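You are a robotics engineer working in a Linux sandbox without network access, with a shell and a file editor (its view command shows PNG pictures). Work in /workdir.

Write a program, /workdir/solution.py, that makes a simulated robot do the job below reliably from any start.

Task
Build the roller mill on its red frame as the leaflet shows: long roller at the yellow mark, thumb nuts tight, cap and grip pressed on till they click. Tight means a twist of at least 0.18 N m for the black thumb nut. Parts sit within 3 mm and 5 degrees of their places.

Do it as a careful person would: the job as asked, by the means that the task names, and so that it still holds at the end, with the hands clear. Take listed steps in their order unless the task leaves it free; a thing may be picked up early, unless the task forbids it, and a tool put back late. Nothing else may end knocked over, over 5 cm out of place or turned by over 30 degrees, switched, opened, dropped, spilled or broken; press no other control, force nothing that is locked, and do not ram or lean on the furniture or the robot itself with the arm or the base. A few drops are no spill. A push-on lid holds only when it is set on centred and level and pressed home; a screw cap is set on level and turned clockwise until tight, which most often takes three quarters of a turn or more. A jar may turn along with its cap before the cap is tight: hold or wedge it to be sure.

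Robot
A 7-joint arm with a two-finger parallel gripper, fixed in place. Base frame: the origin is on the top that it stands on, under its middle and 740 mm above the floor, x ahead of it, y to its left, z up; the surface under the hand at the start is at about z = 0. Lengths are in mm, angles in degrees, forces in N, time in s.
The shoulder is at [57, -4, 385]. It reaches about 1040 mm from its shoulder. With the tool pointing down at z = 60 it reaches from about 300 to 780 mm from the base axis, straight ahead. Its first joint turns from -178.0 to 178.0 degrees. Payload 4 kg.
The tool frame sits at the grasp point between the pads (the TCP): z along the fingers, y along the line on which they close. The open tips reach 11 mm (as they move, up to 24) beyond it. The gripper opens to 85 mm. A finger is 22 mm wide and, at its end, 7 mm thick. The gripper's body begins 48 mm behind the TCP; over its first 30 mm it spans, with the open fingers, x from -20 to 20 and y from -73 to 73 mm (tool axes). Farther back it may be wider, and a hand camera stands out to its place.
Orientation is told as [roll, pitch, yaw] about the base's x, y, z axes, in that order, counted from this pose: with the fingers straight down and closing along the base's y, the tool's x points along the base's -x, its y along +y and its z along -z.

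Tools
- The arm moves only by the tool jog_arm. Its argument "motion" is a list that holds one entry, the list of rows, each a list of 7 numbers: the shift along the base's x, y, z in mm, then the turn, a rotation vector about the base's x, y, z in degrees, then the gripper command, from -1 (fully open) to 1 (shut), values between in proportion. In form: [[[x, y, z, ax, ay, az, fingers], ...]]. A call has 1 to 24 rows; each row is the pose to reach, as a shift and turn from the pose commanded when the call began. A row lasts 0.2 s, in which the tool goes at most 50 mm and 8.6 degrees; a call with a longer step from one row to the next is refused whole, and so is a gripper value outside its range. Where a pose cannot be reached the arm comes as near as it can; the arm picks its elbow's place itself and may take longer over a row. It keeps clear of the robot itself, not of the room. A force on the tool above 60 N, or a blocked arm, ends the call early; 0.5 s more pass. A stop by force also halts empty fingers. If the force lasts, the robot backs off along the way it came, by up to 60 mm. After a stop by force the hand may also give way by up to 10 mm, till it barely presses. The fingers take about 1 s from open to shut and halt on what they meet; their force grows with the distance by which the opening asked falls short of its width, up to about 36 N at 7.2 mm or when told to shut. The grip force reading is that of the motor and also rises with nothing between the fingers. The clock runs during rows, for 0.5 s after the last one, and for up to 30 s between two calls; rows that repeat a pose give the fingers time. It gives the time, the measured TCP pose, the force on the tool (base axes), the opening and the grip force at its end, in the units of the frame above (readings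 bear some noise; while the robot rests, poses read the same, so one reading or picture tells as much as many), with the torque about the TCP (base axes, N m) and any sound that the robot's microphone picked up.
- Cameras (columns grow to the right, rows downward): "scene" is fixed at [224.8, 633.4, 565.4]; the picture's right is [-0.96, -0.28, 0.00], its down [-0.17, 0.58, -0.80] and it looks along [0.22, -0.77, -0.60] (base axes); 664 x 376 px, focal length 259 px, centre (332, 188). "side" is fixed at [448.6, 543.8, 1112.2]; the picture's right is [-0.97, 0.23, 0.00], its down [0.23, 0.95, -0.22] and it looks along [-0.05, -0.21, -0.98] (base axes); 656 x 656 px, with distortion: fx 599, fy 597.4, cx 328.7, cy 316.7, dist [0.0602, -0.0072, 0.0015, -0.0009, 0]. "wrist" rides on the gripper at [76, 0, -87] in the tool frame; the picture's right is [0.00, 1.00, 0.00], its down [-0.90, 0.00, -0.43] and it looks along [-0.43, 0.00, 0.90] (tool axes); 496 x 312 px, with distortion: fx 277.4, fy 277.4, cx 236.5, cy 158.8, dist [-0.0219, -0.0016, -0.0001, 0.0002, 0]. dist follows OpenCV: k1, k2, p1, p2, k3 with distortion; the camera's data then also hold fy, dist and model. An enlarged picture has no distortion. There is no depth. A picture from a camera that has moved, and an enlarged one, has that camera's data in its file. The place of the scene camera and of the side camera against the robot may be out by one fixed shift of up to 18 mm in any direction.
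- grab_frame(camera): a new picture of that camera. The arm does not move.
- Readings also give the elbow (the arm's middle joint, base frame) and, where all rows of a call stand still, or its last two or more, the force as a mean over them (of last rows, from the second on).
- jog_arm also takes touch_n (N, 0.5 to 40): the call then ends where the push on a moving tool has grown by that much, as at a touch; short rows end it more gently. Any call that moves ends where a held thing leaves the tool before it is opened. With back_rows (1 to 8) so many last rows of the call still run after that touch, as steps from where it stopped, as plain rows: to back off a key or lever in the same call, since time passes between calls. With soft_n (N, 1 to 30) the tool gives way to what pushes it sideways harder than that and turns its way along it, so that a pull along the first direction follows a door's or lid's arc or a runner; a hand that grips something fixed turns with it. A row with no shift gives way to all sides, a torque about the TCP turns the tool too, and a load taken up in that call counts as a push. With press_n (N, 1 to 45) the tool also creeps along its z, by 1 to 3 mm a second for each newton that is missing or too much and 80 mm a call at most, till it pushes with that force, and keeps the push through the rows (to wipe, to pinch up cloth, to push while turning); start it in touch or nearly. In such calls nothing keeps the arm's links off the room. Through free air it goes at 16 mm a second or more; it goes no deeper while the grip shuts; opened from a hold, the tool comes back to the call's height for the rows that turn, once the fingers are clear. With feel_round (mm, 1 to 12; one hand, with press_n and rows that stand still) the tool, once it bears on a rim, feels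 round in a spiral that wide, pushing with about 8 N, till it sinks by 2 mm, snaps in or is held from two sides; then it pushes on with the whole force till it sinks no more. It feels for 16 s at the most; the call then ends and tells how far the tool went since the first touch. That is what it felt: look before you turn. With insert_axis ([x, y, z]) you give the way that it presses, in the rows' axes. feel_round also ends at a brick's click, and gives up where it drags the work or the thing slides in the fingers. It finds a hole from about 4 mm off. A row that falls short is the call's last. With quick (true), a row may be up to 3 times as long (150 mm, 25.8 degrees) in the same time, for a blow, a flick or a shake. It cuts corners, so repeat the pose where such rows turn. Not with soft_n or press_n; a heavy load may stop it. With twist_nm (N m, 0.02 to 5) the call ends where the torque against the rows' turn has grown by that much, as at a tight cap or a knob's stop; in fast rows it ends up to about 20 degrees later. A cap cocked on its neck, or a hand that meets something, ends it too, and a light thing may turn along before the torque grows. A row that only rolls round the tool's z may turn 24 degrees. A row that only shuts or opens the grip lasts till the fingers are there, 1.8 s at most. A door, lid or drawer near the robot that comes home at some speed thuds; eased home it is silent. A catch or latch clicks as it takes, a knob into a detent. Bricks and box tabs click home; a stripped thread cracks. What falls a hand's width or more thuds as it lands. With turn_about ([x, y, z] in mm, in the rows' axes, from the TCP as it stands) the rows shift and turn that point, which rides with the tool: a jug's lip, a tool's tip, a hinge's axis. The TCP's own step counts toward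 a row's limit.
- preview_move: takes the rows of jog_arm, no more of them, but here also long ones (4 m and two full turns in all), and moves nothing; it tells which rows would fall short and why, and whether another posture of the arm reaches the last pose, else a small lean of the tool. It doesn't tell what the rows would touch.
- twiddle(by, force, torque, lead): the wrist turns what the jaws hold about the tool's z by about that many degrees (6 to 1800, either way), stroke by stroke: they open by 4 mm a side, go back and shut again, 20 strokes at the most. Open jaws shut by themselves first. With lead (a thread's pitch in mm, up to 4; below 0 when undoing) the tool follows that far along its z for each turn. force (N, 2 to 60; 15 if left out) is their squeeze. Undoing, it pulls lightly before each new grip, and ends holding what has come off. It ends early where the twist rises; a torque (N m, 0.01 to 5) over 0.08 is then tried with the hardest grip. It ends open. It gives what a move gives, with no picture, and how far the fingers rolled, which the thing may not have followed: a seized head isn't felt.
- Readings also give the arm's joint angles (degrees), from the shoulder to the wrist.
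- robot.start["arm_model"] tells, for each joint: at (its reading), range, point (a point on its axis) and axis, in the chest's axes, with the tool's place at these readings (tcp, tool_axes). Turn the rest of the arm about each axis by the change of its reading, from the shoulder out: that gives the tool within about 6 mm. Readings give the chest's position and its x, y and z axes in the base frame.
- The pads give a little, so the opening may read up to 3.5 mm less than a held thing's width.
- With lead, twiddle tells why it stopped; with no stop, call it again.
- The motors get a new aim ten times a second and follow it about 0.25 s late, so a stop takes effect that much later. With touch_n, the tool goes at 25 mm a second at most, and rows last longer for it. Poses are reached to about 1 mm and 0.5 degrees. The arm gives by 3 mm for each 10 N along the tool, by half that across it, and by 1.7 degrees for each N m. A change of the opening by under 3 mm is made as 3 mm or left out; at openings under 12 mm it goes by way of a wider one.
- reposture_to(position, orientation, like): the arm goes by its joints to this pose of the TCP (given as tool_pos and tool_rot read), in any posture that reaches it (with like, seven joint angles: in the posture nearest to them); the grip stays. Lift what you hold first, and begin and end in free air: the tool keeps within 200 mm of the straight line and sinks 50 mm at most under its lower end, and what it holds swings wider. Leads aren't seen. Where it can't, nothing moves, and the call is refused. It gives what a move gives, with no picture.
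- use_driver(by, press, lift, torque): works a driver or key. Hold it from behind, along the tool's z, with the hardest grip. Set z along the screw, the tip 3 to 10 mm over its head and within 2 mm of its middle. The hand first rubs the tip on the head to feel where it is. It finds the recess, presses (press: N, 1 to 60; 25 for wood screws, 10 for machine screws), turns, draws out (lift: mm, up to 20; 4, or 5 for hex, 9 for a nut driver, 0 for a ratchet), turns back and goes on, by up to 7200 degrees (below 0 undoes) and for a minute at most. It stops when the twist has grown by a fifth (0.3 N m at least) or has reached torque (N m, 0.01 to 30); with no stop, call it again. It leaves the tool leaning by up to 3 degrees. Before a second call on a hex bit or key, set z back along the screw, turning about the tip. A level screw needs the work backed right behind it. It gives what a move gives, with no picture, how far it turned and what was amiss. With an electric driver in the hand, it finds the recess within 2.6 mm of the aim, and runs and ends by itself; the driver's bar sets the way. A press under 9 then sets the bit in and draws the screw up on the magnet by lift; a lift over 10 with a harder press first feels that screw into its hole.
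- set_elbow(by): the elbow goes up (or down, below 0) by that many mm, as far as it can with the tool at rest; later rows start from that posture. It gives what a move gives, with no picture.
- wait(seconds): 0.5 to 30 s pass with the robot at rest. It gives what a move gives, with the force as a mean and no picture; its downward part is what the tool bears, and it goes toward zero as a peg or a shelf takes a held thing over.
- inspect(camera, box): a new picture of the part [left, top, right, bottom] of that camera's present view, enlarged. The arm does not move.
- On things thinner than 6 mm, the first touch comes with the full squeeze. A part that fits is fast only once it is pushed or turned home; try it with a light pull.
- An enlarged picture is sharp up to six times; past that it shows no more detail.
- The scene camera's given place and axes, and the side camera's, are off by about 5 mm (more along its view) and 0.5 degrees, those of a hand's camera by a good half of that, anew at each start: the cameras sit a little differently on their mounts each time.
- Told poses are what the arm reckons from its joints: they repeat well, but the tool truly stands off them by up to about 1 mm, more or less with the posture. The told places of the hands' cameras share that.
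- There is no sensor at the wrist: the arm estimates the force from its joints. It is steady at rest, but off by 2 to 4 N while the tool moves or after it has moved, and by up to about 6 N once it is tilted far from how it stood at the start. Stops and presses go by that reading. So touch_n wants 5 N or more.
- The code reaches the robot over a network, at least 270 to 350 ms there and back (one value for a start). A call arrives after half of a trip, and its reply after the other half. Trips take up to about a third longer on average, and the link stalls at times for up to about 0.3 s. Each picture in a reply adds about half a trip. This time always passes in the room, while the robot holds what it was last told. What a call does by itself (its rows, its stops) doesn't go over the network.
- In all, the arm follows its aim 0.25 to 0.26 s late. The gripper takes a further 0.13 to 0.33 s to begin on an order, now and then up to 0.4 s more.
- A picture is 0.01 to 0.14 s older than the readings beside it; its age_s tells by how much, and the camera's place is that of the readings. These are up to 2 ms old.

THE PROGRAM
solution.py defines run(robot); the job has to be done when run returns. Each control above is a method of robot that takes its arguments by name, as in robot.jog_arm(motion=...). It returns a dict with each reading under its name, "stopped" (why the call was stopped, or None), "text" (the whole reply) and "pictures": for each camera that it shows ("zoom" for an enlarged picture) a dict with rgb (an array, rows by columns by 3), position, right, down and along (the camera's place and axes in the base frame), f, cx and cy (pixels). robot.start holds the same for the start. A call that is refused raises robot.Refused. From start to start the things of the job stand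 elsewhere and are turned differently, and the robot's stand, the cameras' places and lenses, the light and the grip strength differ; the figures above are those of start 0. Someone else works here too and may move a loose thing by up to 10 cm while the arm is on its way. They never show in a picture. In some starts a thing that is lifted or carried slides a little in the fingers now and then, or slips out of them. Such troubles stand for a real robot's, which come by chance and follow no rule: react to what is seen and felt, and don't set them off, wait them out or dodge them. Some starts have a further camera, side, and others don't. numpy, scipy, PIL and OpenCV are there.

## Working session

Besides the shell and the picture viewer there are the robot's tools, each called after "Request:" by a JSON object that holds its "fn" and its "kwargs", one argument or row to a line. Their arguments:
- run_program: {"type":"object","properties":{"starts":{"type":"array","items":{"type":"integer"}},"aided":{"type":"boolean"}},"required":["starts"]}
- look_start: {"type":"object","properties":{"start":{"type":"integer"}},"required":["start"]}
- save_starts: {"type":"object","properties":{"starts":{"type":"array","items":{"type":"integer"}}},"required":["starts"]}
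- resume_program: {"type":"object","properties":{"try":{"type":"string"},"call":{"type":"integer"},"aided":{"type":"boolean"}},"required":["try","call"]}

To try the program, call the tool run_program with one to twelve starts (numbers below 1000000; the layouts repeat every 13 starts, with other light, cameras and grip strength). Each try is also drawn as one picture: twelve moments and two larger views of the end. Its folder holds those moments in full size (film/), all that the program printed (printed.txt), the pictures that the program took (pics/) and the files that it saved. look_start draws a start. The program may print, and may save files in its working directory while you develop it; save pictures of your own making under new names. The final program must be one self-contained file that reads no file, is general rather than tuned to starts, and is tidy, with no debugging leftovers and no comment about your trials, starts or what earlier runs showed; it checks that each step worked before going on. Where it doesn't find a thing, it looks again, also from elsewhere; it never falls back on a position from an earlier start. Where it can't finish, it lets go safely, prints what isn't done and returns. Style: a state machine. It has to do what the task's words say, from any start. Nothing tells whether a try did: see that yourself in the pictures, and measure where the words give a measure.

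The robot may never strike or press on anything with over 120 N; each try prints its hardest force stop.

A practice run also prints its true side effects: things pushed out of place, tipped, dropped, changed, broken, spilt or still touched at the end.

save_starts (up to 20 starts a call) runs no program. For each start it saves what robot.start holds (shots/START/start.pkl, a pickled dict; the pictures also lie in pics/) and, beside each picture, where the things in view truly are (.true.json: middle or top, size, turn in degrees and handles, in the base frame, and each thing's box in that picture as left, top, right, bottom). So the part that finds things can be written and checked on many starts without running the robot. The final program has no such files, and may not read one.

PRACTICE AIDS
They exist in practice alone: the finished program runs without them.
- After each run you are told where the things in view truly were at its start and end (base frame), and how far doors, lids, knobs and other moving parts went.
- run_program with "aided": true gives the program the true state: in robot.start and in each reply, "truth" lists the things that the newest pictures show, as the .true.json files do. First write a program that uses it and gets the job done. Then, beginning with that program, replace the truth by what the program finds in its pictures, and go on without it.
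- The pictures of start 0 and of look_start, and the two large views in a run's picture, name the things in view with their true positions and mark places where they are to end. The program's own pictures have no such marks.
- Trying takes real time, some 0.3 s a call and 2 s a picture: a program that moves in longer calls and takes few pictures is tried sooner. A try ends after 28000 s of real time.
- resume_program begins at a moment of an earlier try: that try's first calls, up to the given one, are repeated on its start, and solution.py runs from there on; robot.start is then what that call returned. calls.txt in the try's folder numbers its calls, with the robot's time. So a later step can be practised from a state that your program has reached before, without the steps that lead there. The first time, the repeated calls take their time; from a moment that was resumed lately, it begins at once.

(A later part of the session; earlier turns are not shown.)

```bash
cd /workdir && cat src/d_* src/e_* src/f_* src/g_*
```

```text
# ---------------------------------------------------------------- pictures and edge fitting


class View:
    """An undistorted picture and the pose of its camera (x right, y down, z along)."""

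    def __init__(self, picture, told=None, correction=np.eye(4)):
        axes = np.array([picture["right"], picture["down"], picture["along"]]).T
        self.told = rigid(Rotation.from_matrix(axes).as_matrix(), picture["position"]) if told is None else told
        self.correct(correction)
        self.rgb = np.asarray(picture["rgb"], np.float32)
        self.focal, self.centre = picture["f"], np.array([picture["cx"], picture["cy"]]) - 0.5
        self.size = np.array(self.rgb.shape[1::-1])
        self.hand = []  # the fingers, where they are in the picture
        self.fields = {}

    def correct(self, correction):
        self.pose = self.told @ correction
        self.eye = self.pose[:3, 3]
        vars(self).pop("ground", None)

    def two_tone(self, mask):
        """The same view with a mask in place of its picture."""
        view = copy(self)
        view.rgb, view.fields = np.dstack([mask * np.float32(100) + 50] * 3), {}
        return view

    def pixels(self, in_camera):
        return in_camera[:, :2] / np.maximum(in_camera[:, 2:], 1.0) * self.focal + self.centre

    def project(self, points):
        return self.pixels(apply(inverse(self.pose), np.atleast_2d(points)))

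    def covers(self, pixels, border=3):
        return np.all((pixels > border) & (pixels < self.size - 1 - border), axis=-1)

    def on_level(self, pixels, z):
        """The points at this height that pixels show."""
        rays = (np.asarray(pixels) - self.centre) / self.focal @ self.pose[:3, :2].T + self.pose[:3, 2]
        return self.eye + rays * (z - self.eye[2]) / np.minimum(rays[..., 2:], -0.02)

    @cached_property
    def ground(self):
        """For each pixel, the point that it would show of a bare table."""
        return self.on_level(np.dstack(np.meshgrid(*map(np.arange, self.size))), 0.0)

    @cached_property
    def blueness(self):
        """About 0.4 on the table, 0 on grey things, below -0.3 on warm ones."""
        smooth = cv2.GaussianBlur(self.rgb, (0, 0), 0.9) + 10
        return np.log(smooth[..., 2] / smooth[..., 0])

    def covered(self, blockers, grow):
        """The pixels in which these things stand before the table."""
        ground = self.ground[::2, ::2]
        coarse = hidden(blockers, ground.reshape(-1, 3), self.eye, grow).reshape(ground.shape[:2])
        return coarse.repeat(2, 0).repeat(2, 1)[:self.size[1], :self.size[0]]

    def field(self, blur):
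        """The colour structure tensor (xx, yy, xy), in units of the picture's grain."""
        if blur not in self.fields:
            smooth = cv2.GaussianBlur(np.sqrt(self.rgb + 6), (0, 0), blur)
            gx, gy = cv2.Scharr(smooth, -1, 1, 0) / 32, cv2.Scharr(smooth, -1, 0, 1) / 32
            tensor = np.dstack([(gx * gx).sum(2), (gy * gy).sum(2), (gx * gy).sum(2)])
            grain = 6 * np.median(tensor[..., 0] + tensor[..., 1]) + (0.08 / blur) ** 2
            self.fields[blur] = (tensor / grain).astype(np.float32)
        return self.fields[blur]


def sample(image, pixels):
    pixels = np.atleast_3d(pixels.astype(np.float32)) if pixels.ndim == 3 else pixels.astype(np.float32)[:, None]
    return cv2.remap(image, pixels, None, cv2.INTER_LINEAR, borderMode=cv2.BORDER_CONSTANT)


def hidden(blockers, points, eye, grow=0.4):
    """Whether any of the (shape, pose) pairs lies between each point and the eye."""
    covered = np.zeros(len(points), bool)
    for shape, pose in blockers:
        local, own_eye = apply(inverse(pose), points), apply(inverse(pose), eye)
        middle, radius = shape.ball
        rays = unit(local - own_eye)
        near = ~covered & (norm(np.cross(rays, middle - own_eye)) < radius + grow)
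        if near.any():
            covered[near] = shape.hides(local[near], own_eye, grow)
    return covered


def seen_edges(view, shape, in_camera, blockers=()):
    """The shape's unhidden edge points, their pixels and their normals in the picture."""
    points, tangents = shape.edges(inverse(in_camera)[:3, 3])
    pixels = view.pixels(apply(in_camera, points))
    along = unit(view.pixels(apply(in_camera, points + 0.2 * tangents)) - pixels)
    free = view.covers(pixels)
    free[free] = ~hidden([*blockers, *view.hand], apply(view.pose @ in_camera, points[free]), view.eye)
    return points[free], pixels[free], along[free, ::-1] * (1, -1)


def edge_offsets(view, pixels, normals, reach):
    """How far along each normal the likeliest edge lies, and how clear it is (0 to 1)."""
    offsets = np.arange(-np.ceil(2 * reach) - 1, np.ceil(2 * reach) + 1.5, 1.0)
    tensor = sample(view.field(1.0), pixels[:, None] + offsets[:, None] * normals[:, None])
    nx, ny = normals[:, :1], normals[:, 1:]
    across = np.maximum(tensor[..., 0] * nx * nx + tensor[..., 1] * ny * ny + 2 * tensor[..., 2] * nx * ny, 0)
    total = tensor[..., 0] + tensor[..., 1]
    strength = np.sqrt(across)
    before, here, after = strength[:, :-2], strength[:, 1:-1], strength[:, 2:]
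    clear = (across / (total + 1) * (across / (total + 1e-6)) ** 3)[:, 1:-1] * ((here >= before) & (here > after))
    place = offsets[1:-1] + np.clip(0.5 * (before - after) / np.minimum(before - 2 * here + after, -1e-6), -0.5, 0.5)
    best = np.argmax(clear * (here + 1e-6) ** 0.25 * np.exp(-0.5 * (place / reach) ** 2), axis=1)
    rows = np.arange(len(pixels))
    return place[rows, best], clear[rows, best]


def adjust(terms, spread, reaches=(4, 3, 2, 1.5, 1.2, 1, 1)):
    """Finds the parameters that lay models on their edges.

    A term is (view, shape, function from the parameters to the shape's pose in the camera, blockers);
    spread tells how far each parameter may lie from zero. Gives the parameters and each term's match.
    """
    spread = np.asarray(spread, float)
    values, matches = np.zeros(len(spread)), []
    for reach in reaches:
        normal, right, matches = np.diag(spread ** -2.0), -values * spread ** -2.0, []
        for view, shape, place, blockers in terms:
            points, pixels, normals = seen_edges(view, shape, place(values), blockers)
            if len(points) < 8:
                matches.append(0.0)
                continue
            offsets, clear = edge_offsets(view, pixels, normals, reach)
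            slopes = np.array([np.sum((view.pixels(apply(place(values + 0.01 * e), points)) - pixels) * normals, 1) / 0.01
                               for e in np.eye(len(spread))]).T
            weights = clear / (1 + (offsets / (0.7 * reach)) ** 2) ** 2 * min(1, 150 / len(points)) / reach ** 2
            normal += slopes.T @ (slopes * weights[:, None])
            right += slopes.T @ (offsets * weights)
            matches.append(float(np.mean(clear * np.exp(-0.5 * (offsets / 1.2) ** 2))))
        values = values + np.linalg.solve(normal, right)
    return values, matches


def locate(views, shape, pose, spread, blockers=(), reaches=(4, 3, 2, 1.5, 1.2, 1, 1), axes=np.eye(4)):
    """Shifts and turns a pose, along these axes, till the shape fits the pictures. Gives it and its match."""
    pivot = rigid(axes[:3, :3], apply(pose, shape.ball[0]))
    from_pivot = inverse(pivot) @ pose
    terms = [(view, shape, lambda six, to_view=inverse(view.pose) @ pivot: to_view @ nudge(six) @ from_pivot, blockers)
             for view in views]
    six, matches = adjust(terms, np.maximum(spread, 1e-3), reaches)
    return pivot @ nudge(six) @ from_pivot, float(np.mean(matches))


def slide(view, shape, pose, reach, blockers=(), blur=1.6):
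    """Slides the shape on its level by up to reach (mm) to where it fits best. Gives the score and the pose."""
    points, pixels, normals = seen_edges(view, shape, inverse(view.pose) @ pose, blockers)
    if len(pixels) < 12:
        return 0.0, pose
    every = max(1, len(pixels) // 160)
    pixels, normals = pixels[::every], normals[::every]
    stride = max(1, int(blur))
    span = int(min(reach * view.focal / norm(pose[:3, 3] - view.eye), 250) / stride) + 1
    tensor = view.field(blur)[::stride, ::stride]
    total = tensor[..., 0] + tensor[..., 1] + 2
    cosine, sine = (np.pad(part / total, span + 1) for part in (tensor[..., 0] - tensor[..., 1], 2 * tensor[..., 2]))
    score = np.zeros((2 * span + 1, 2 * span + 1), np.float32)
    for (u, v), (nx, ny) in zip(np.rint(pixels / stride).astype(int) + 1, normals.astype(np.float32)):
        window = np.s_[v:v + 2 * span + 1, u:u + 2 * span + 1]
        score += (nx * nx - ny * ny) * cosine[window] + 2 * nx * ny * sine[window]
    v, u = np.unravel_index(np.argmax(score), score.shape)
    middle = apply(pose, points.mean(0))
    moved = view.on_level(view.project(middle)[0] + (np.array([u, v]) - span) * stride, middle[2])
    return float(score[v, u] / len(pixels)), shift(*(moved - middle)) @ pose


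# ---------------------------------------------------------------- the arm's kinematics

SHOULDER = np.array([60.0, 0.0, 385.0])
LINKS = (420.8, 314.4, 309.5)
JOINT_LOW = np.array([-175, -126, -175, 2, -175, -117, -175])
JOINT_HIGH = np.array([120, 126, 175, 145, 175, 117, 175])  # the first joint stops short of the stand's pole
JOINT_SIGNS = np.array([1, 1, -1, 1, -1, 1, -1])
HALF_TURN = np.diag([-1.0, -1.0, 1.0])


def euler(order, *angles):
    return Rotation.from_euler(order, np.stack(np.broadcast_arrays(*angles), -1), degrees=True).as_matrix()


def skeleton(joints):
    """The elbow, the wrist and the tool's pose at these joint angles."""
    q = np.asarray(joints) * JOINT_SIGNS
    upper = euler("ZYZ", *q[:3])
    fore = upper @ euler("YZ", q[3], 0)
    tool = fore @ euler("ZYZ", *q[4:]) @ HALF_TURN
    elbow = SHOULDER + LINKS[0] * upper[:, 2]
    wrist = elbow + LINKS[1] * fore[:, 2]
    return elbow, wrist, rigid(tool, wrist + LINKS[2] * tool[:, 2])


def postures(poses, swivel):
    """Joint angles for each tool pose with the third joint at swivel, and how awkward they are (inf: out of reach)."""
    upper, fore, hand = LINKS
    reach = poses[:, :3, 3] - hand * poses[:, :3, 2] - SHOULDER
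    bend = np.arccos(np.clip((norm(reach) ** 2 - upper ** 2 - fore ** 2) / (2 * upper * fore), -1, 1))
    ahead, aside = fore * np.sin(bend) * np.cos(np.radians(swivel)), -fore * np.sin(bend) * np.sin(np.radians(swivel))
    radius = norm(reach[:, :2])
    level = np.sqrt(np.maximum(radius ** 2 - aside ** 2, 0))
    q1 = wrap(bearing(reach.T) - np.degrees(np.arctan2(aside, level)))
    q2 = np.degrees(np.arctan2(level, reach[:, 2]) - np.arctan2(ahead, upper + fore * np.cos(bend)))
    q4 = np.degrees(bend)
    rest = (euler("ZYZ", q1, q2, -swivel) @ euler("YZ", q4, 0)).transpose(0, 2, 1) @ poses[:, :3, :3] @ HALF_TURN
    sign = np.where(rest[:, 0, 2] < -0.2, -1, 1)
    q5 = np.degrees(np.arctan2(-sign * rest[:, 1, 2], sign * rest[:, 0, 2]))
    q6 = sign * np.degrees(np.arccos(np.clip(rest[:, 2, 2], -1, 1)))
    q7 = np.degrees(np.arctan2(-sign * rest[:, 2, 1], -sign * rest[:, 2, 0]))
    joints = np.stack([q1, q2, np.full(len(poses), swivel), q4, q5, q6, q7], 1)
    room = np.minimum(joints - JOINT_LOW, JOINT_HIGH - joints) - (8, 4, 8, 12, 15, 2, 15)
    strain = (abs(swivel) / 40 + (q5 / 70) ** 2 + (q7 / 110) ** 4 + np.maximum(30 - abs(q6), 0) / 6
              + np.sum(np.maximum(1 - room / 8, 0), axis=1))
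    return joints, np.where((room.min(1) > 0) & (level > 60) & (abs(q6) > 12), strain, np.inf)


# ---------------------------------------------------------------- what is known of the room

FREE_AIR = 18.0  # the room that hand and load keep on their long ways
LINK_RADIUS = 62.0


class World:
    """The things found so far, and the table as far as it has been seen."""

    def __init__(self):
        self.things = [Thing(STAND, np.eye(4), loose=False)]
        self.table = np.zeros((0, 3))  # its outline, anticlockwise
        self.walls = np.zeros((0, 4))
        self.unknown_below = 290.0  # the height under which unseen things may stand
        self.refused = []  # postures
        self.add_table(STAND.corners * (1, 1, 0))

    def all(self, kind):
        return [thing for thing in self.things if thing.kind is kind]

    def one(self, kind):
        return next(iter(self.all(kind)), None)

    def loose(self, kind=None):
        return [thing for thing in self.things if thing.loose and kind in (None, thing.kind)]

    def tops(self):
        return self.all(FRAME) + self.all(TRAY)

    def blockers(self, *skip):
        return [(thing.kind.shape, thing.pose) for thing in self.things if thing not in skip]

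    def add_table(self, points):
        """Widens the known table. Behind the frame and at both ends, what lies beyond it counts as wall."""
        points = np.vstack([self.table, points])
        self.table = points[cv2.convexHull(points[:, :2].astype(np.float32), returnPoints=False).ravel()]
        frame = self.one(FRAME)
        if frame:
            along, front = frame.pose[:3, 0] * (1, 1, 0), frame.pose[:3, 1] * (1, 1, 0)
            self.walls = np.array([[*way, -(self.table @ way).min()] for way in (front, along, -along)])

    def inside_table(self, points):
        """How far each point lies within the table's outline."""
        outline = self.table[:, :2].astype(np.float32)
        return np.array([cv2.pointPolygonTest(outline, (float(x), float(y)), True) for x, y, _ in points])

    def level(self, point):
        """The height of the table, the tray or the frame's board under this point."""
        for thing in self.tops():
            tops = [high[2] for low, high in thing.kind.shape.blocks[:2]
                    if np.all(abs(apply(inverse(thing.pose), point)[:2] - (low + high)[:2] / 2) < (high - low)[:2] / 2)]
            if tops:
                return thing.pose[2, 3] + max(tops)
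        return 0.0

    def bears(self, thing, level):
        """Whether a thing can rest there, at this level, without being inside another one."""
        under = [self.level(thing.middle + 5 * heading(a)) for a in range(0, 360, 90)]
        inside = any(other.kind.shape.distance(apply(inverse(other.pose), [thing.middle]))[0] < 0 for other in self.things
                     if norm(other.middle - thing.middle) < norm(other.kind.size))
        return level in under and not inside and self.inside_table([thing.middle])[0] > 3

    def clearance(self, points, skip=(), wary=0.0, enough=FREE_AIR, table=True):
        """How far the points stay from everything; wary adds to the berth of what is not firmly placed."""
        columns = np.ascontiguousarray(points.T)
        low, high = columns.min(1), columns.max(1)
        least = min(enough, low[2] - self.unknown_below) if table else enough
        if len(self.walls):
            least = min(least, ((self.walls[:, :3] @ columns).min(1) + self.walls[:, 3]).min() - 15)
        for thing in self.things:
            kind = thing.kind
            berth = kind.berth + (1.5 if thing.loose else 0) + (wary if thing.loose or kind.berth else 0)
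            middle, half = thing.middle, abs(thing.pose[:3, :3]) @ kind.size / 2 + max(least + berth, 0)
            if thing not in skip and np.all(middle + half > low) and np.all(middle - half < high):
                near = points[np.all(abs(columns - middle[:, None]) < half[:, None], axis=0)]
                if len(near):
                    least = min(least, kind.shape.distance(apply(inverse(thing.pose), near)).min() - berth)
        return least

    def links_clear(self, joints):
        elbow, wrist, tool = skeleton(joints)
        ends = (SHOULDER, elbow), (elbow, wrist), (wrist, apply(tool, (0, 0, -220)))
        points = np.vstack([np.linspace(a, b, 9)[2:] for a, b in ends])
        return (all(abs(joints - refused)[:4].max() > 10 for refused in self.refused)
                and self.clearance(points, enough=LINK_RADIUS) >= LINK_RADIUS)

    def posture(self, *poses):
        """The easiest joint angles for the first pose with which the arm also reaches the others, or None."""
        for swivel in (0, -30, 30, -60, 60, -90, 90):
            joints, strain = postures(np.array(poses), swivel)
            if np.isfinite(strain).all() and np.all(np.ptp(joints, axis=0) < [70] * 6 + [200]) and all(map(self.links_clear, joints)):
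                return joints[0]
        return None


def easiness(poses):
    """For each tool pose, the least strain with which the arm reaches it."""
    return np.min([postures(poses, swivel)[1] for swivel in (0, -30, 30, -60, 60, -90, 90)], axis=0)


# ---------------------------------------------------------------- the arm

DOWN = np.diag([-1.0, 1.0, -1.0])
WIDE_OPEN = 85.0


class Trouble(Exception):
    """Something did not go as planned; the state machine takes stock and goes on."""


def hand_turn(yaw, lean=0.0):
    """The tool pointing down, leant about the line on which the fingers close; above 0 the camera sinks."""
    return spin(z=yaw) @ spin(y=-lean) @ rigid(DOWN)


class Arm:
    def __init__(self, robot, world):
        self.robot, self.world = robot, world
        self.load = None  # the held thing
        self.hold = None  # its pose in the tool's frame
        self.heard_click = False
        self.read(robot.start)
        self.aim, self.opening = self.pose, self.gap

    def read(self, reply):
        turn = Rotation.from_euler("xyz", reply["tool_rot"], degrees=True).as_matrix()
        self.pose = rigid(turn @ DOWN, reply["tool_pos"])
        self.joints, self.force = np.array(reply["joint angles"]), np.array(reply["wrist_force"])
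        self.gap, self.text = reply["finger_gap"], reply["text"]
        self.heard_click |= "click" in self.text
        self.at_rest = False
        note("   read", reply["t"], self.pose[:3, 3], "F", self.force, "gap", self.gap, reply["stopped"] or "", extra(self.text))  #D
        if self.load:
            self.load.pose = self.pose @ self.hold
        return reply["stopped"]

    def rest(self):
        """Lets the arm come to rest, so that the readings hold for the next pictures."""
        if not self.at_rest:
            self.read(self.robot.wait(seconds=0.5))
            self.at_rest = True

    def jog(self, rows, **options):
        fingers_at = float(np.clip(1 - 2 * self.opening / WIDE_OPEN, -1, 1))
        return self.read(self.robot.jog_arm(motion=[[[*map(float, row), fingers_at] for row in rows]], **options))

    def line(self, goal, pace=25.0, **options):
        """Moves straight, by pace mm a row; tells whether it got there."""
        while True:
            start = self.aim
            move = np.r_[goal[:3, 3] - start[:3, 3], rotvec(goal @ inverse(start))]
            count = int(max(norm(move[:3]) / pace, norm(move[3:]) / min(6, pace))) + 1
            rows = np.outer(np.arange(1, min(count, 24) + 1) / count, move)
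            stopped = self.jog(rows, **options)
            self.aim = shift(*rows[-1, :3]) @ turned_about(start, start[:3, 3], spin(*rows[-1, 3:]))
            if stopped or norm((self.pose - self.aim)[:3, 3]) > 5 or norm(rotvec(self.pose @ inverse(self.aim))) > 3:
                self.aim = self.pose
                return False
            if count <= 24:
                return True

    def go(self, goal, pace=25.0, **options):
        if not self.line(goal, pace, **options):
            raise Trouble("the hand was stopped on its way")

    def settle(self, goal):
        """Goes to a pose and takes out the error that the readings still show."""
        self.go(goal, 4, touch_n=12)
        for _ in range(2):
            self.rest()
            note("    settle", (goal - self.pose)[:3, 3], rotvec(goal @ inverse(self.pose)))  #D
            if norm((goal - self.pose)[:3, 3]) > 0.3:
                self.go(goal @ inverse(self.pose) @ self.aim, 0.3)

    def grip(self, opening):
        self.opening = opening
        self.jog(np.zeros((4, 6)))

    def outline(self):
        """Points on the hand and its load, in the tool's frame."""
        points = hand_points(round(self.gap))
        return np.vstack([points, apply(self.hold, self.load.kind.shape.skin)]) if self.load else points

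    def leg_clear(self, a, b, room):
        points = self.outline()[::2]
        between = np.linspace(a, b, int(norm((b - a) * (1, 1, 1, 1, 0.6, 0.6, 0.2)) / 2) + 3)[1:-1]
        return all(self.world.clearance(apply(skeleton(joints)[2], points), (self.load,)) >= room
                   and self.world.links_clear(joints) for joints in between)

    def routes(self, pose, joints):
        """Ways to a posture, as lists of postures: direct, then over the top, then also by an easy posture."""
        yield [joints]
        ends = (self.pose, self.joints), (pose, joints)
        for by_easy, height in product((False, True), (130, 190, 250, 320, 400, 470)):
            raised = [postures((shift(z=height - end[2, 3]) @ end)[None], q[2]) for end, q in ends if end[2, 3] < height]
            if all(np.isfinite(strain[0]) for _, strain in raised):
                stops = [q[0] for q, _ in raised]
                if by_easy:
                    way = unit(unit(self.pose[:2, 3]) + unit(pose[:2, 3]) + unit(self.world.table.mean(0)[:2]))
                    halfway = skeleton((self.joints + joints) / 2)[2]
                    easy, strain = postures(rigid(halfway[:3, :3], (*way * 470, height))[None], 0)
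                    if np.isinf(strain[0]):
                        continue
                    stops.insert(int(self.pose[2, 3] < height), easy[0])
                yield stops + [joints]

    def travel(self, pose, joints):
        """Goes by the joints to a pose in free air, on a way that is clear of all known things; tells if there is one."""
        at_ends = [self.world.clearance(apply(end, self.outline()), (self.load,)) for end in (self.pose, pose)]
        room = min(at_ends) - 4
        for route in self.routes(pose, joints):
            legs = list(zip([self.joints] + route, route))
            if all(self.leg_clear(a, b, room) for a, b in legs):
                note("  travel", len(legs), "legs to", pose[:3, 3], joints, "room", room)  #D
                stops = [q for a, b in legs for q in np.linspace(a, b, int(abs(b - a)[:6].max() / 55) + 2)[1:]]
                return all(self.swing_to(skeleton(stop)[2], stop) for stop in stops[:-1]) and self.swing_to(pose, joints)
        note("  no route to", pose[:3, 3], joints)  #D
        return False

    def swing_to(self, pose, joints):
        """Moves by the joints; a posture that the robot refuses is left out of later plans."""
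        angles = Rotation.from_matrix(pose[:3, :3] @ DOWN).as_euler("xyz", degrees=True)
        try:
            stopped = self.read(self.robot.reposture_to(position=pose[:3, 3].tolist(), orientation=angles.tolist(),
                                                        like=joints.tolist()))
        except self.robot.Refused:
            note("  REFUSED", self.joints, "->", joints)  #D
            self.world.refused.append(joints)
            return False
        self.aim = self.pose if stopped else pose
        if stopped:
            raise Trouble("the arm was stopped on its way")
        return True


# ---------------------------------------------------------------- the hand camera


class Camera:
    def __init__(self, robot, arm):
        self.robot, self.arm = robot, arm
        self.correction = np.eye(4)  # from the told pose of the camera to its true one
        self.lens = View(robot.start["pictures"]["wrist"])
        self.mount = inverse(arm.pose) @ self.lens.told

    def on_hand(self):
        return self.mount @ self.correction

    def look(self, points=None, margin=0.0, finest=4.5):
        """A picture of all that the camera sees, or of these points, enlarged to at most so many pixels a mm."""
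        self.arm.rest()
        size = self.lens.size
        middle, zoom = size / 2, 1.0
        if points is not None:
            in_camera = apply(inverse(self.arm.pose @ self.on_hand()), np.atleast_2d(points))
            pixels = np.clip(self.lens.pixels(in_camera), 0, size)
            scale = self.lens.focal / max(in_camera[:, 2].mean(), 60)
            span = np.ptp(pixels, axis=0) + 2 * margin * scale + 1
            middle, zoom = (pixels.min(0) + pixels.max(0)) / 2, np.clip(min(*size / span, finest / scale), 1, 5.95)
        half = size / zoom / 2
        middle = np.clip(middle, half, size - half)
        box = [int(round(edge)) for edge in (*(middle - half), *(middle + half))]
        reply = self.robot.inspect(camera="wrist", box=box)
        view = View(reply["pictures"]["zoom"], self.arm.pose @ self.mount, self.correction)
        view.given = View(reply["pictures"]["zoom"]).told  #D
        view.hand = [(fingers(round(self.arm.gap, 1)), self.arm.pose)]
        keep(view, self.arm)  #D
        return view

    def viewpoints(self, target, distance, slant, facing):
        """Poses and postures from which the camera has the target in plain view, best at this slant and facing."""
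        world = self.arm.world
        options = list(product(range(0, 360, 20), (-55, -40, -25, -12, 0, 15), (1.0, 1.15, 1.35)))
        poses, costs = [], []
        for yaw, lean, farther in options:
            pose = hand_turn(yaw, lean) @ shift(*-apply(self.mount, (0, -0.1 * distance, distance * farther)))
            poses.append(shift(*target) @ pose)
            costs.append(abs(abs(lean + 25) - slant) / 12 + 8 * (farther - 1) + (lean < -30)
                         + (0 if facing is None else abs(wrap(yaw - facing)) / 15))
        poses = np.array(poses)
        costs = np.array(costs) + easiness(poses) + norm(rotvec_between(poses, self.arm.pose)) / 180
        around = np.asarray(target) + [(0, 0, 10), (25, 0, 10), (-25, 0, 10), (0, 25, 10), (0, -25, 10)]
        tall = [(thing.kind.shape, thing.pose) for thing in world.things if thing.kind.berth]
        for pose in poses[np.argsort(costs)[:np.isfinite(costs).sum()]]:
            if (not hidden(tall, around, apply(pose, CAMERA_ON_HAND)).any()
                    and world.clearance(apply(pose, self.arm.outline()), (self.arm.load,)) >= FREE_AIR):
                joints = world.posture(pose)
                if joints is not None:
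                    yield pose, joints

    def go_see(self, target, distance, slant=0.0, facing=None):
        """Takes the camera to a viewpoint; tells whether there was one."""
        return any(self.arm.travel(*place) for place in islice(self.viewpoints(target, distance, slant, facing), 5))
```

```bash
cd /workdir && cat src/h_*
```

```text
# ---------------------------------------------------------------- finding things

SURVEY_DISTANCE = 460.0
GOOD_MATCH = 0.4  # the share of a model's edges that the picture has to show
ON_TOP = (3, 3, 0.1, 0, 0, 4)  # how far a resting thing may be from where it is thought to be
COARSE = (8, 6, 4, 3, 2, 1.5, 1.2, 1, 1)


def opened(mask, size):
    return cv2.morphologyEx(mask.astype(np.uint8), cv2.MORPH_OPEN, np.ones((size, size), np.uint8)) > 0


def patches(mask):
    """The connected patches of a mask, largest first."""
    count, labels, stats, _ = cv2.connectedComponentsWithStats(mask.astype(np.uint8))
    return [labels == k for k in sorted(range(1, count), key=lambda k: -stats[k, cv2.CC_STAT_AREA])[:40]]


def silhouette(view, shape, pose):
    mask = np.zeros(view.size[::-1], np.uint8)
    for hull in shape.hulls:
        cv2.fillConvexPoly(mask, cv2.convexHull(np.rint(view.project(apply(pose, hull))).astype(np.int32)), 1)
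    return mask > 0


def lies(kind, tilt):
    """The turns about the upright at which a resting thing has to be tried."""
    period = kind.period if tilt in (0, 180) else 360
    return steps(0, period, np.clip(420 / norm(kind.size), 3, 14))[:-1] if period else [0]


def recognise(view, pixel, reach, kinds, world):
    """The things that may rest within reach (mm) of what a pixel shows, as (score, thing), best first."""
    blockers, found = world.blockers(), []
    free = ~view.covered(blockers + view.hand, 0) | view.covered([(t.kind.shape, t.pose) for t in world.tops()], 0)
    for kind, tilt in [(kind, tilt) for kind in kinds for tilt in kind.tilts]:
        rest = kind.resting(tilt)
        height = apply(rest, kind.middle)[2]
        levels = {world.level(view.on_level(pixel, height + 14) + reach * heading(a)) for a in range(0, 360, 45)}
        slid = []
        for level, yaw in product(levels | {0.0}, lies(kind, tilt)):
            pose = shift(*view.on_level(pixel, level + height) - UP * height) @ spin(z=yaw) @ rest
            score, pose = slide(view, kind.shape, pose, reach + 0.25 * norm(kind.size), blur=2.0)
            if world.bears(Thing(kind, pose), level):
                slid.append((score, pose))
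        for _, pose in sorted(slid, key=lambda pair: -pair[0])[:3]:
            pose, match = locate([view], kind.shape, pose, (2, 2, 0.5, 0, 0, 6), blockers)
            mask = silhouette(view, kind.shape, pose)
            inner = view.blueness[mask & free]
            if len(inner) > 0.45 * mask.sum() and view.covers(view.project(apply(pose, kind.corners)), -5).all():
                coloured = np.mean(inner < -0.2) if kind.warm else np.mean(inner > -0.3)
                if kind.black:
                    coloured *= np.mean(view.rgb[mask & free][:, 2] < 0.85 * np.median(view.rgb[..., 2]))
                solid = 1 if kind in MIRRORS else np.mean(inner < 0.3)
                score = match * min(1, coloured + 0.25) * min(1, solid + 0.25) * (1 if tilt < 180 else 0.92)
                found.append((score, Thing(kind, pose)))
    return sorted(found, key=lambda pair: -pair[0])


class Finder:
    def __init__(self, robot, world, arm, camera):
        self.robot, self.world, self.arm, self.camera = robot, world, arm, camera
        self.blue = 0.4  # the table's blueness
        self.leads = []  # places that are worth a second look

    def table_in_scene(self):
        """The middle of the table within the arm's reach, as the fixed camera shows it."""
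        view = View(self.robot.start["pictures"]["scene"])
        points = view.ground[opened(view.blueness > 0.22, 5) & ~view.covered(self.world.blockers(), 25)]
        cells = np.unique(np.rint(points[abs(norm(points) - 520) < 220] / 30), axis=0) * 30
        return cells.mean(0) if len(cells) else self.arm.pose[:3, 3] * (1, 1, 0)

    def overview(self):
        """A wide picture, which also tells how far the table reaches."""
        view = self.camera.look()
        free = ~view.covered(view.hand + self.world.blockers(), 5) & (norm(view.ground - view.eye) < 1200)
        blue = view.blueness[free & (view.blueness > 0.2)]
        if len(blue) > 10000:
            self.blue = float(np.median(blue))
        for patch in patches(opened(free & (view.blueness > 0.65 * self.blue), 5)):
            if patch.sum() > 1500:
                self.world.add_table(view.ground[patch])
        return view

    def unexplained(self, view, odd):
        """Those of the odd pixels that lie within the table's outline and show no known thing."""
        ground = view.ground[::2, ::2]
        outline = self.world.table[:, :2]
        inside = np.ones(ground.shape[:2], bool)
        for a, b in zip(outline, np.roll(outline, -1, axis=0)):
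            inside &= (ground[..., :2] - a) @ unit((a[1] - b[1], b[0] - a[0])) > 5
        return opened(odd & inside.repeat(2, 0).repeat(2, 1) & ~view.covered(view.hand + self.world.blockers(), 3.5), 3)

    def survey(self, focus, study, done, slant=8.0):
        """Looks over the table, from the focus outward, and studies each picture until done() holds."""
        grid = np.array([(x, y, 0.0) for x, y in product(range(-870, 900, 30), repeat=2) if np.hypot(x, y) < 920])
        target, visited, self.leads = focus * (1, 1, 0), [], []
        while not done() and target is not None and len(visited) < 20:
            visited.append(target)
            grid = grid[norm(grid - target) > 45]
            if self.camera.go_see(target, SURVEY_DISTANCE, slant):
                view = self.overview()
                study(view)
                screens = view.hand + self.world.blockers(*self.world.loose(), *self.world.tops())
                grid = grid[~view.covers(view.project(grid), 30) | (norm(grid - view.eye) > 650)
                            | hidden(screens, grid, view.eye, 8)]
            todo = grid[self.world.inside_table(grid) > 10]
            todo = todo[~hidden([(STAND.shape, np.eye(4))], todo, (0, 0, 1e5))]
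            if len(todo):
                target = todo[np.argmax((norm(todo[:, None] - todo) < 160) @ np.exp(-norm(todo - focus) / 250))]
            else:
                settled = np.array(visited + [thing.middle * (1, 1, 0) for thing in self.world.loose()])
                target = min((lead for lead in self.leads if norm(settled - lead).min() > 40),
                             key=lambda lead: norm(lead - focus), default=None)
        return done()

    def find_parts(self, view, kinds):
        """Recognises what stands out from the table in a wide picture; what stays unclear becomes a lead."""
        tensor = view.field(1.0)
        edgy = cv2.dilate(np.uint8(tensor[..., 0] + tensor[..., 1] > 5), np.ones((5, 5), np.uint8)) > 0
        level = cv2.morphologyEx(cv2.GaussianBlur(view.blueness, (0, 0), 2), cv2.MORPH_CLOSE, np.ones((25, 25), np.uint8))
        odd = edgy & (view.blueness < np.maximum(0.25 * self.blue, np.minimum(level, self.blue) - 0.14))
        cut_off = view.covered(view.hand, 7) | ~np.pad(np.ones(view.size[::-1] - 8, bool), 4)
        for _ in range(30):
            patch = next(iter(patches(self.unexplained(view, odd))), None)
            if patch is None or not kinds():
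                return
            points = view.on_level(np.argwhere(patch)[:, ::-1], 10)
            area = patch.sum() * (norm(points.mean(0) - view.eye) / view.focal) ** 2
            if area < 90:
                return
            warm = np.mean(view.blueness[patch] < -0.25)
            likely = [kind for kind in kinds() if (warm > 0.15 if kind.warm else warm < 0.7)]
            if area > 16000 or norm(points.mean(0)) > 930:
                odd &= ~patch
            elif np.any(patch & cut_off) or not self.identify(points, likely):
                self.leads.append(points.mean(0) * (1, 1, 0))
                odd &= ~patch

    def identify(self, points, kinds):
        """Looks closely at the place of these points and adds the thing that rests there, if any."""
        found, reach = [], 0.5 * norm(np.ptp(points, axis=0))
        for small, margin in ((True, 22), (False, 72)):
            sized = [kind for kind in kinds if (kind.size.max() < 50) == small]
            if sized and not (found and found[0][0] > 0.55):
                view = self.camera.look(points, margin)
                found += recognise(view, view.project(points.mean(0))[0], reach, sized, self.world)
                found.sort(key=lambda pair: -pair[0])
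        note("  identify", view.number if kinds else None, points.mean(0), [(t.kind.name, round(t.tilt), round(float(s), 2)) for s, t in found[:9:2]])  #D
        if not found or found[0][0] < GOOD_MATCH:
            return False
        thing = found[0][1]
        if thing.kind in SHAFT_ENDS and thing.tilt < 10:
            ends = {kind: self.shaft_end(Thing(kind, thing.pose), (1, 1, 0.5, 0, 0, 6))[1] for kind in SHAFT_ENDS}
            thing.kind = max(ends, key=ends.get)
            note("    ends", list(ends.values()))  #D
        self.world.things.append(thing)
        note("found", thing.kind.name, thing.middle, thing.tilt)  #D
        return True

    def search_tops(self, kinds):
        """Looks for parts that rest on the frame or the tray, where no blue lies behind them."""
        for top in self.world.tops():
            if self.camera.go_see(top.pose[:3, 3], SURVEY_DISTANCE, 12):
                low, high = top.kind.shape.blocks[0]
                for x, y in product(steps(low[0] + 20, high[0] - 20, 60), steps(low[1] + 20, high[1] - 20, 60)):
                    corners = apply(top.pose, [(x - 25, y - 25, high[2] + 10), (x + 25, y + 25, high[2] + 10)])
                    if kinds():
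                        self.identify(corners, kinds())

    def shaft_end(self, roller, spread, skip=()):
        """The pose of a standing roller as the hexagon of its shaft shows it, and the match."""
        shape = SHAFT_ENDS[roller.kind]
        view = self.camera.look(apply(roller.pose, shape.points), 6, 7)
        blockers = self.world.blockers(roller, *skip)
        return max((locate([view], shape, roller.pose @ spin(z=yaw), spread, blockers, COARSE[1:])
                    for yaw in range(-30, 30, 10)), key=lambda pair: pair[1])

    def refit(self, thing, spread=ON_TOP):
        """Looks at a thing again and corrects its pose; tells whether it is still there."""
        shape, blockers = thing.kind.shape, self.world.blockers(thing)
        view = self.camera.look(thing.corners, 12)
        starts = [thing.pose] + [slide(view, shape, thing.pose @ spin(z=yaw), 9, blockers, 2.0)[1]
                                 for yaw in (range(-30, 30, 10) if thing.kind is GEAR else [0])]
        pose, match = max((locate([view], shape, start, spread, blockers, COARSE[1:]) for start in starts),
                          key=lambda pair: pair[1])
        note("  refit", view.number, thing.kind.name, "match", match, "by", apply(pose, thing.kind.middle) - thing.middle, rotvec(pose @ inverse(thing.pose)))  #D
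        if match >= GOOD_MATCH:
            thing.pose = pose
        return match >= GOOD_MATCH

    def refit_load(self):
        """Measures how the load sits in the fingers, also where it has slid or swung; tells whether it is seen."""
        arm, thing = self.arm, self.arm.load
        shape, blockers = thing.kind.shape, self.world.blockers(thing)
        spread = (1.5, 0.4, 0.4, 0.5, 1.5, 4 if thing.kind is GEAR else 1)
        view = self.camera.look(thing.corners, 8, 7)
        pose, match = locate([view], shape, thing.pose, spread, blockers, COARSE, arm.pose)
        if match < 0.55:
            note("  load poor", view.number, match)  #D
            wide, pads = self.camera.look(thing.corners, 30, 3), shift(z=tip(arm.gap) - 8)
            starts = [arm.pose @ shift(x, 0, z) @ pads @ spin(y=turn) @ inverse(pads) @ arm.hold
                      for x, z, turn in product((0, -4, 4), (0, -4, 4, 8), (0, -5, 5, -10, 10, -16, 16, -24, 24))]
            rough = sorted((locate([wide], shape, start, (3, 0.3, 3, 0.3, 4, 1), blockers, COARSE[:6], arm.pose) for start in starts),
                           key=lambda pair: -pair[1])
            pose, match = max([(pose, match + 0.04)] + [locate([view, wide], shape, start, spread, blockers, COARSE[2:], arm.pose)
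                                                        for start, _ in rough[:5]], key=lambda pair: pair[1])
        note("  load", view.number, thing.kind.name, "match", match, "by", (apply(pose, thing.kind.middle) - thing.middle) @ arm.pose[:3, :3], rotvec(pose @ inverse(thing.pose)) @ arm.pose[:3, :3], "gap", arm.gap, "F", arm.force[2])  #D
        if match > 0.3:
            thing.pose, arm.hold = pose, inverse(arm.pose) @ pose
        return match > 0.3

    def find_board(self, kind, view):
        """Looks for the frame or the tray among the large warm patches of a picture."""
        found = []
        for patch in patches(self.unexplained(view, view.blueness < -0.3))[:3]:
            spot = view.on_level(np.argwhere(patch)[:, ::-1].mean(0), 25) * (1, 1, 0)
            if patch.sum() * (norm(spot - view.eye) / view.focal) ** 2 > 9000:
                slid = [slide(view, kind.shape, shift(*spot) @ spin(z=yaw), 90) for yaw in range(0, 360, 3)]
                for _, pose in sorted(slid, key=lambda pair: -pair[0])[:6]:
                    pose = slide(view, kind.shape, pose, 10)[1]
                    found.append(locate([view], kind.shape, pose, (5, 5, 5, 0, 0, 3)))
        pose, match = max(found, key=lambda pair: pair[1], default=(None, 0))
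        note("board", kind.name, sorted(round(m, 2) for _, m in found))  #D
        if match < 0.4 or not view.covers(view.project(pose[:3, 3]), 30)[0]:
            return None
        close = self.camera.look(apply(pose, kind.corners), 8)
        turns = [locate([close], kind.shape, pose @ spin(z=yaw), (5, 5, 5, 0, 0, 2), reaches=COARSE) for yaw in (0, 180)]
        if kind is FRAME:
            colours = [sample(close.rgb, close.project(apply(pose, MARK)))[:, 0].mean(0) + 10 for pose, _ in turns]
            pose, match = turns[int(np.argmax([green / blue for _, green, blue in colours]))]
        else:
            pose, match = max(turns, key=lambda pair: pair[1])
        note("  close", pose[:3, 3], bearing(pose[:3, 0]), [m for _, m in turns])  #D
        if match < 0.35:
            return None
        self.world.things.append(Thing(kind, pose, loose=False))
        return self.world.things[-1]

    def calibrate(self):
        """Finds how the camera sits on the hand, from the finger pads and from the frame seen from all sides.

        Gives the wide pictures that were taken on the way.
        """
        frame, camera, arm = self.world.one(FRAME), self.camera, self.arm
        pads, frames, wide = [], [], []
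        for opening in (66, 24):
            arm.grip(opening)
            shape = pad_sides(arm.gap)
            pads.append([(camera.look(), shape), (camera.look(apply(arm.pose, shape.points), 10), shape)])
            for view, _ in pads[-1]:
                view.hand = []
        arm.grip(WIDE_OPEN)
        for turn in (0, 90, 180, 270):
            if camera.go_see(frame.pose[:3, 3], SURVEY_DISTANCE, 25, bearing(frame.pose[:3, 0]) + turn):
                wide.append(self.overview())
                frames.append([(wide[-1], FRAME.shape), (camera.look(frame.corners, 10), FRAME.shape)])
        camera.correction, frame.pose, match = mounting(pads, frames, camera.mount, frame.pose)
        if match < 0.3:
            raise Trouble("the camera could not be calibrated")
        for view in wide:
            view.correct(camera.correction)
        return wide

    def find_leaflet(self, views):
        """Finds the leaflet behind the frame by its outline against the table."""
        frame = self.world.one(FRAME).pose
        outlines = [view.two_tone(view.blueness > 0.45 * self.blue) for view in views]
        front = max(outlines, key=lambda view: -view.pose[:3, 2] @ frame[:3, 1])
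        seeds = [frame @ shift(x, y) @ spin(z=yaw) @ spin(x=LEAFLET_LEAN)
                 for x, y, yaw in product(range(-160, 161, 80), range(-300, -130, 40), range(-18, 19, 3))]
        slid = sorted((slide(front, LEAFLET.shape, seed, 45, blur=2.5) for seed in seeds), key=lambda pair: -pair[0])
        found = [locate(outlines, LEAFLET.shape, pose, (20, 20, 0, 1, 0, 4), self.world.blockers(), COARSE, frame)
                 for _, pose in slid[:8]]
        pose, match = max(found, key=lambda pair: pair[1])
        note("leaflet", (inverse(frame) @ pose)[:3, 3], rotvec(inverse(frame) @ pose), [round(m, 2) for _, m in found])  #D
        if match > 0.15:
            self.world.things.append(Thing(LEAFLET, pose, loose=False))


def mounting(pads, frames, mount, frame_pose):
    """The camera's correction and the frame's pose that agree best with these (wide, enlarged) pairs of pictures."""
    def on_hand(correction):
        return lambda values: inverse(mount @ correction @ nudge(values[:6]))

    def on_table(told, k):
        return lambda values: (inverse(told @ correction @ nudge(values[:6]))
                               @ shift(*values[12 + 3 * k:15 + 3 * k]) @ frame_pose @ nudge(values[6:12]))

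    tries = []
    for start in product(steps(-7.5, 7.5, 3), steps(-6, 6, 3), steps(-10, 10, 5)):
        values, matches = adjust([(*wide, on_hand(shift(*start)), ()) for wide, _ in pads], [3, 3, 3, 0.02, 0.02, 0.05])
        tries.append((np.mean(matches), shift(*start) @ nudge(values)))
    correction = max(tries, key=lambda pair: pair[0])[1]
    note("pads", sorted(round(m, 2) for m, _ in tries)[::-1], correction[:3, 3])  #D
    spread = np.array([0, 0, 0, 0, 0, 0, 6, 6, 6, 0.05, 0.05, 1] + [0.5] * 3 * len(frames)) + 1e-3
    for which, reaches in ((0, COARSE), (0, COARSE[4:]), (1, COARSE[3:])):
        terms = [(*pair[which], on_hand(correction), ()) for pair in pads]
        terms += [(*pair[which], on_table(pair[which][0].told, k), ()) for k, pair in enumerate(frames)]
        values, matches = adjust(terms, spread, reaches)
        correction, frame_pose = correction @ nudge(values[:6]), frame_pose @ nudge(values[6:12])
        spread[:6] = 1, 1, 1, 0.3, 0.3, 0.3
        note("mounting", correction[:3, 3], rotvec(correction), frame_pose[:3, 3], rotvec(frame_pose), np.array(matches), values[12:])  #D
    return correction, frame_pose, min(np.mean(matches[:len(pads)]), np.mean(matches[len(pads):]))
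```

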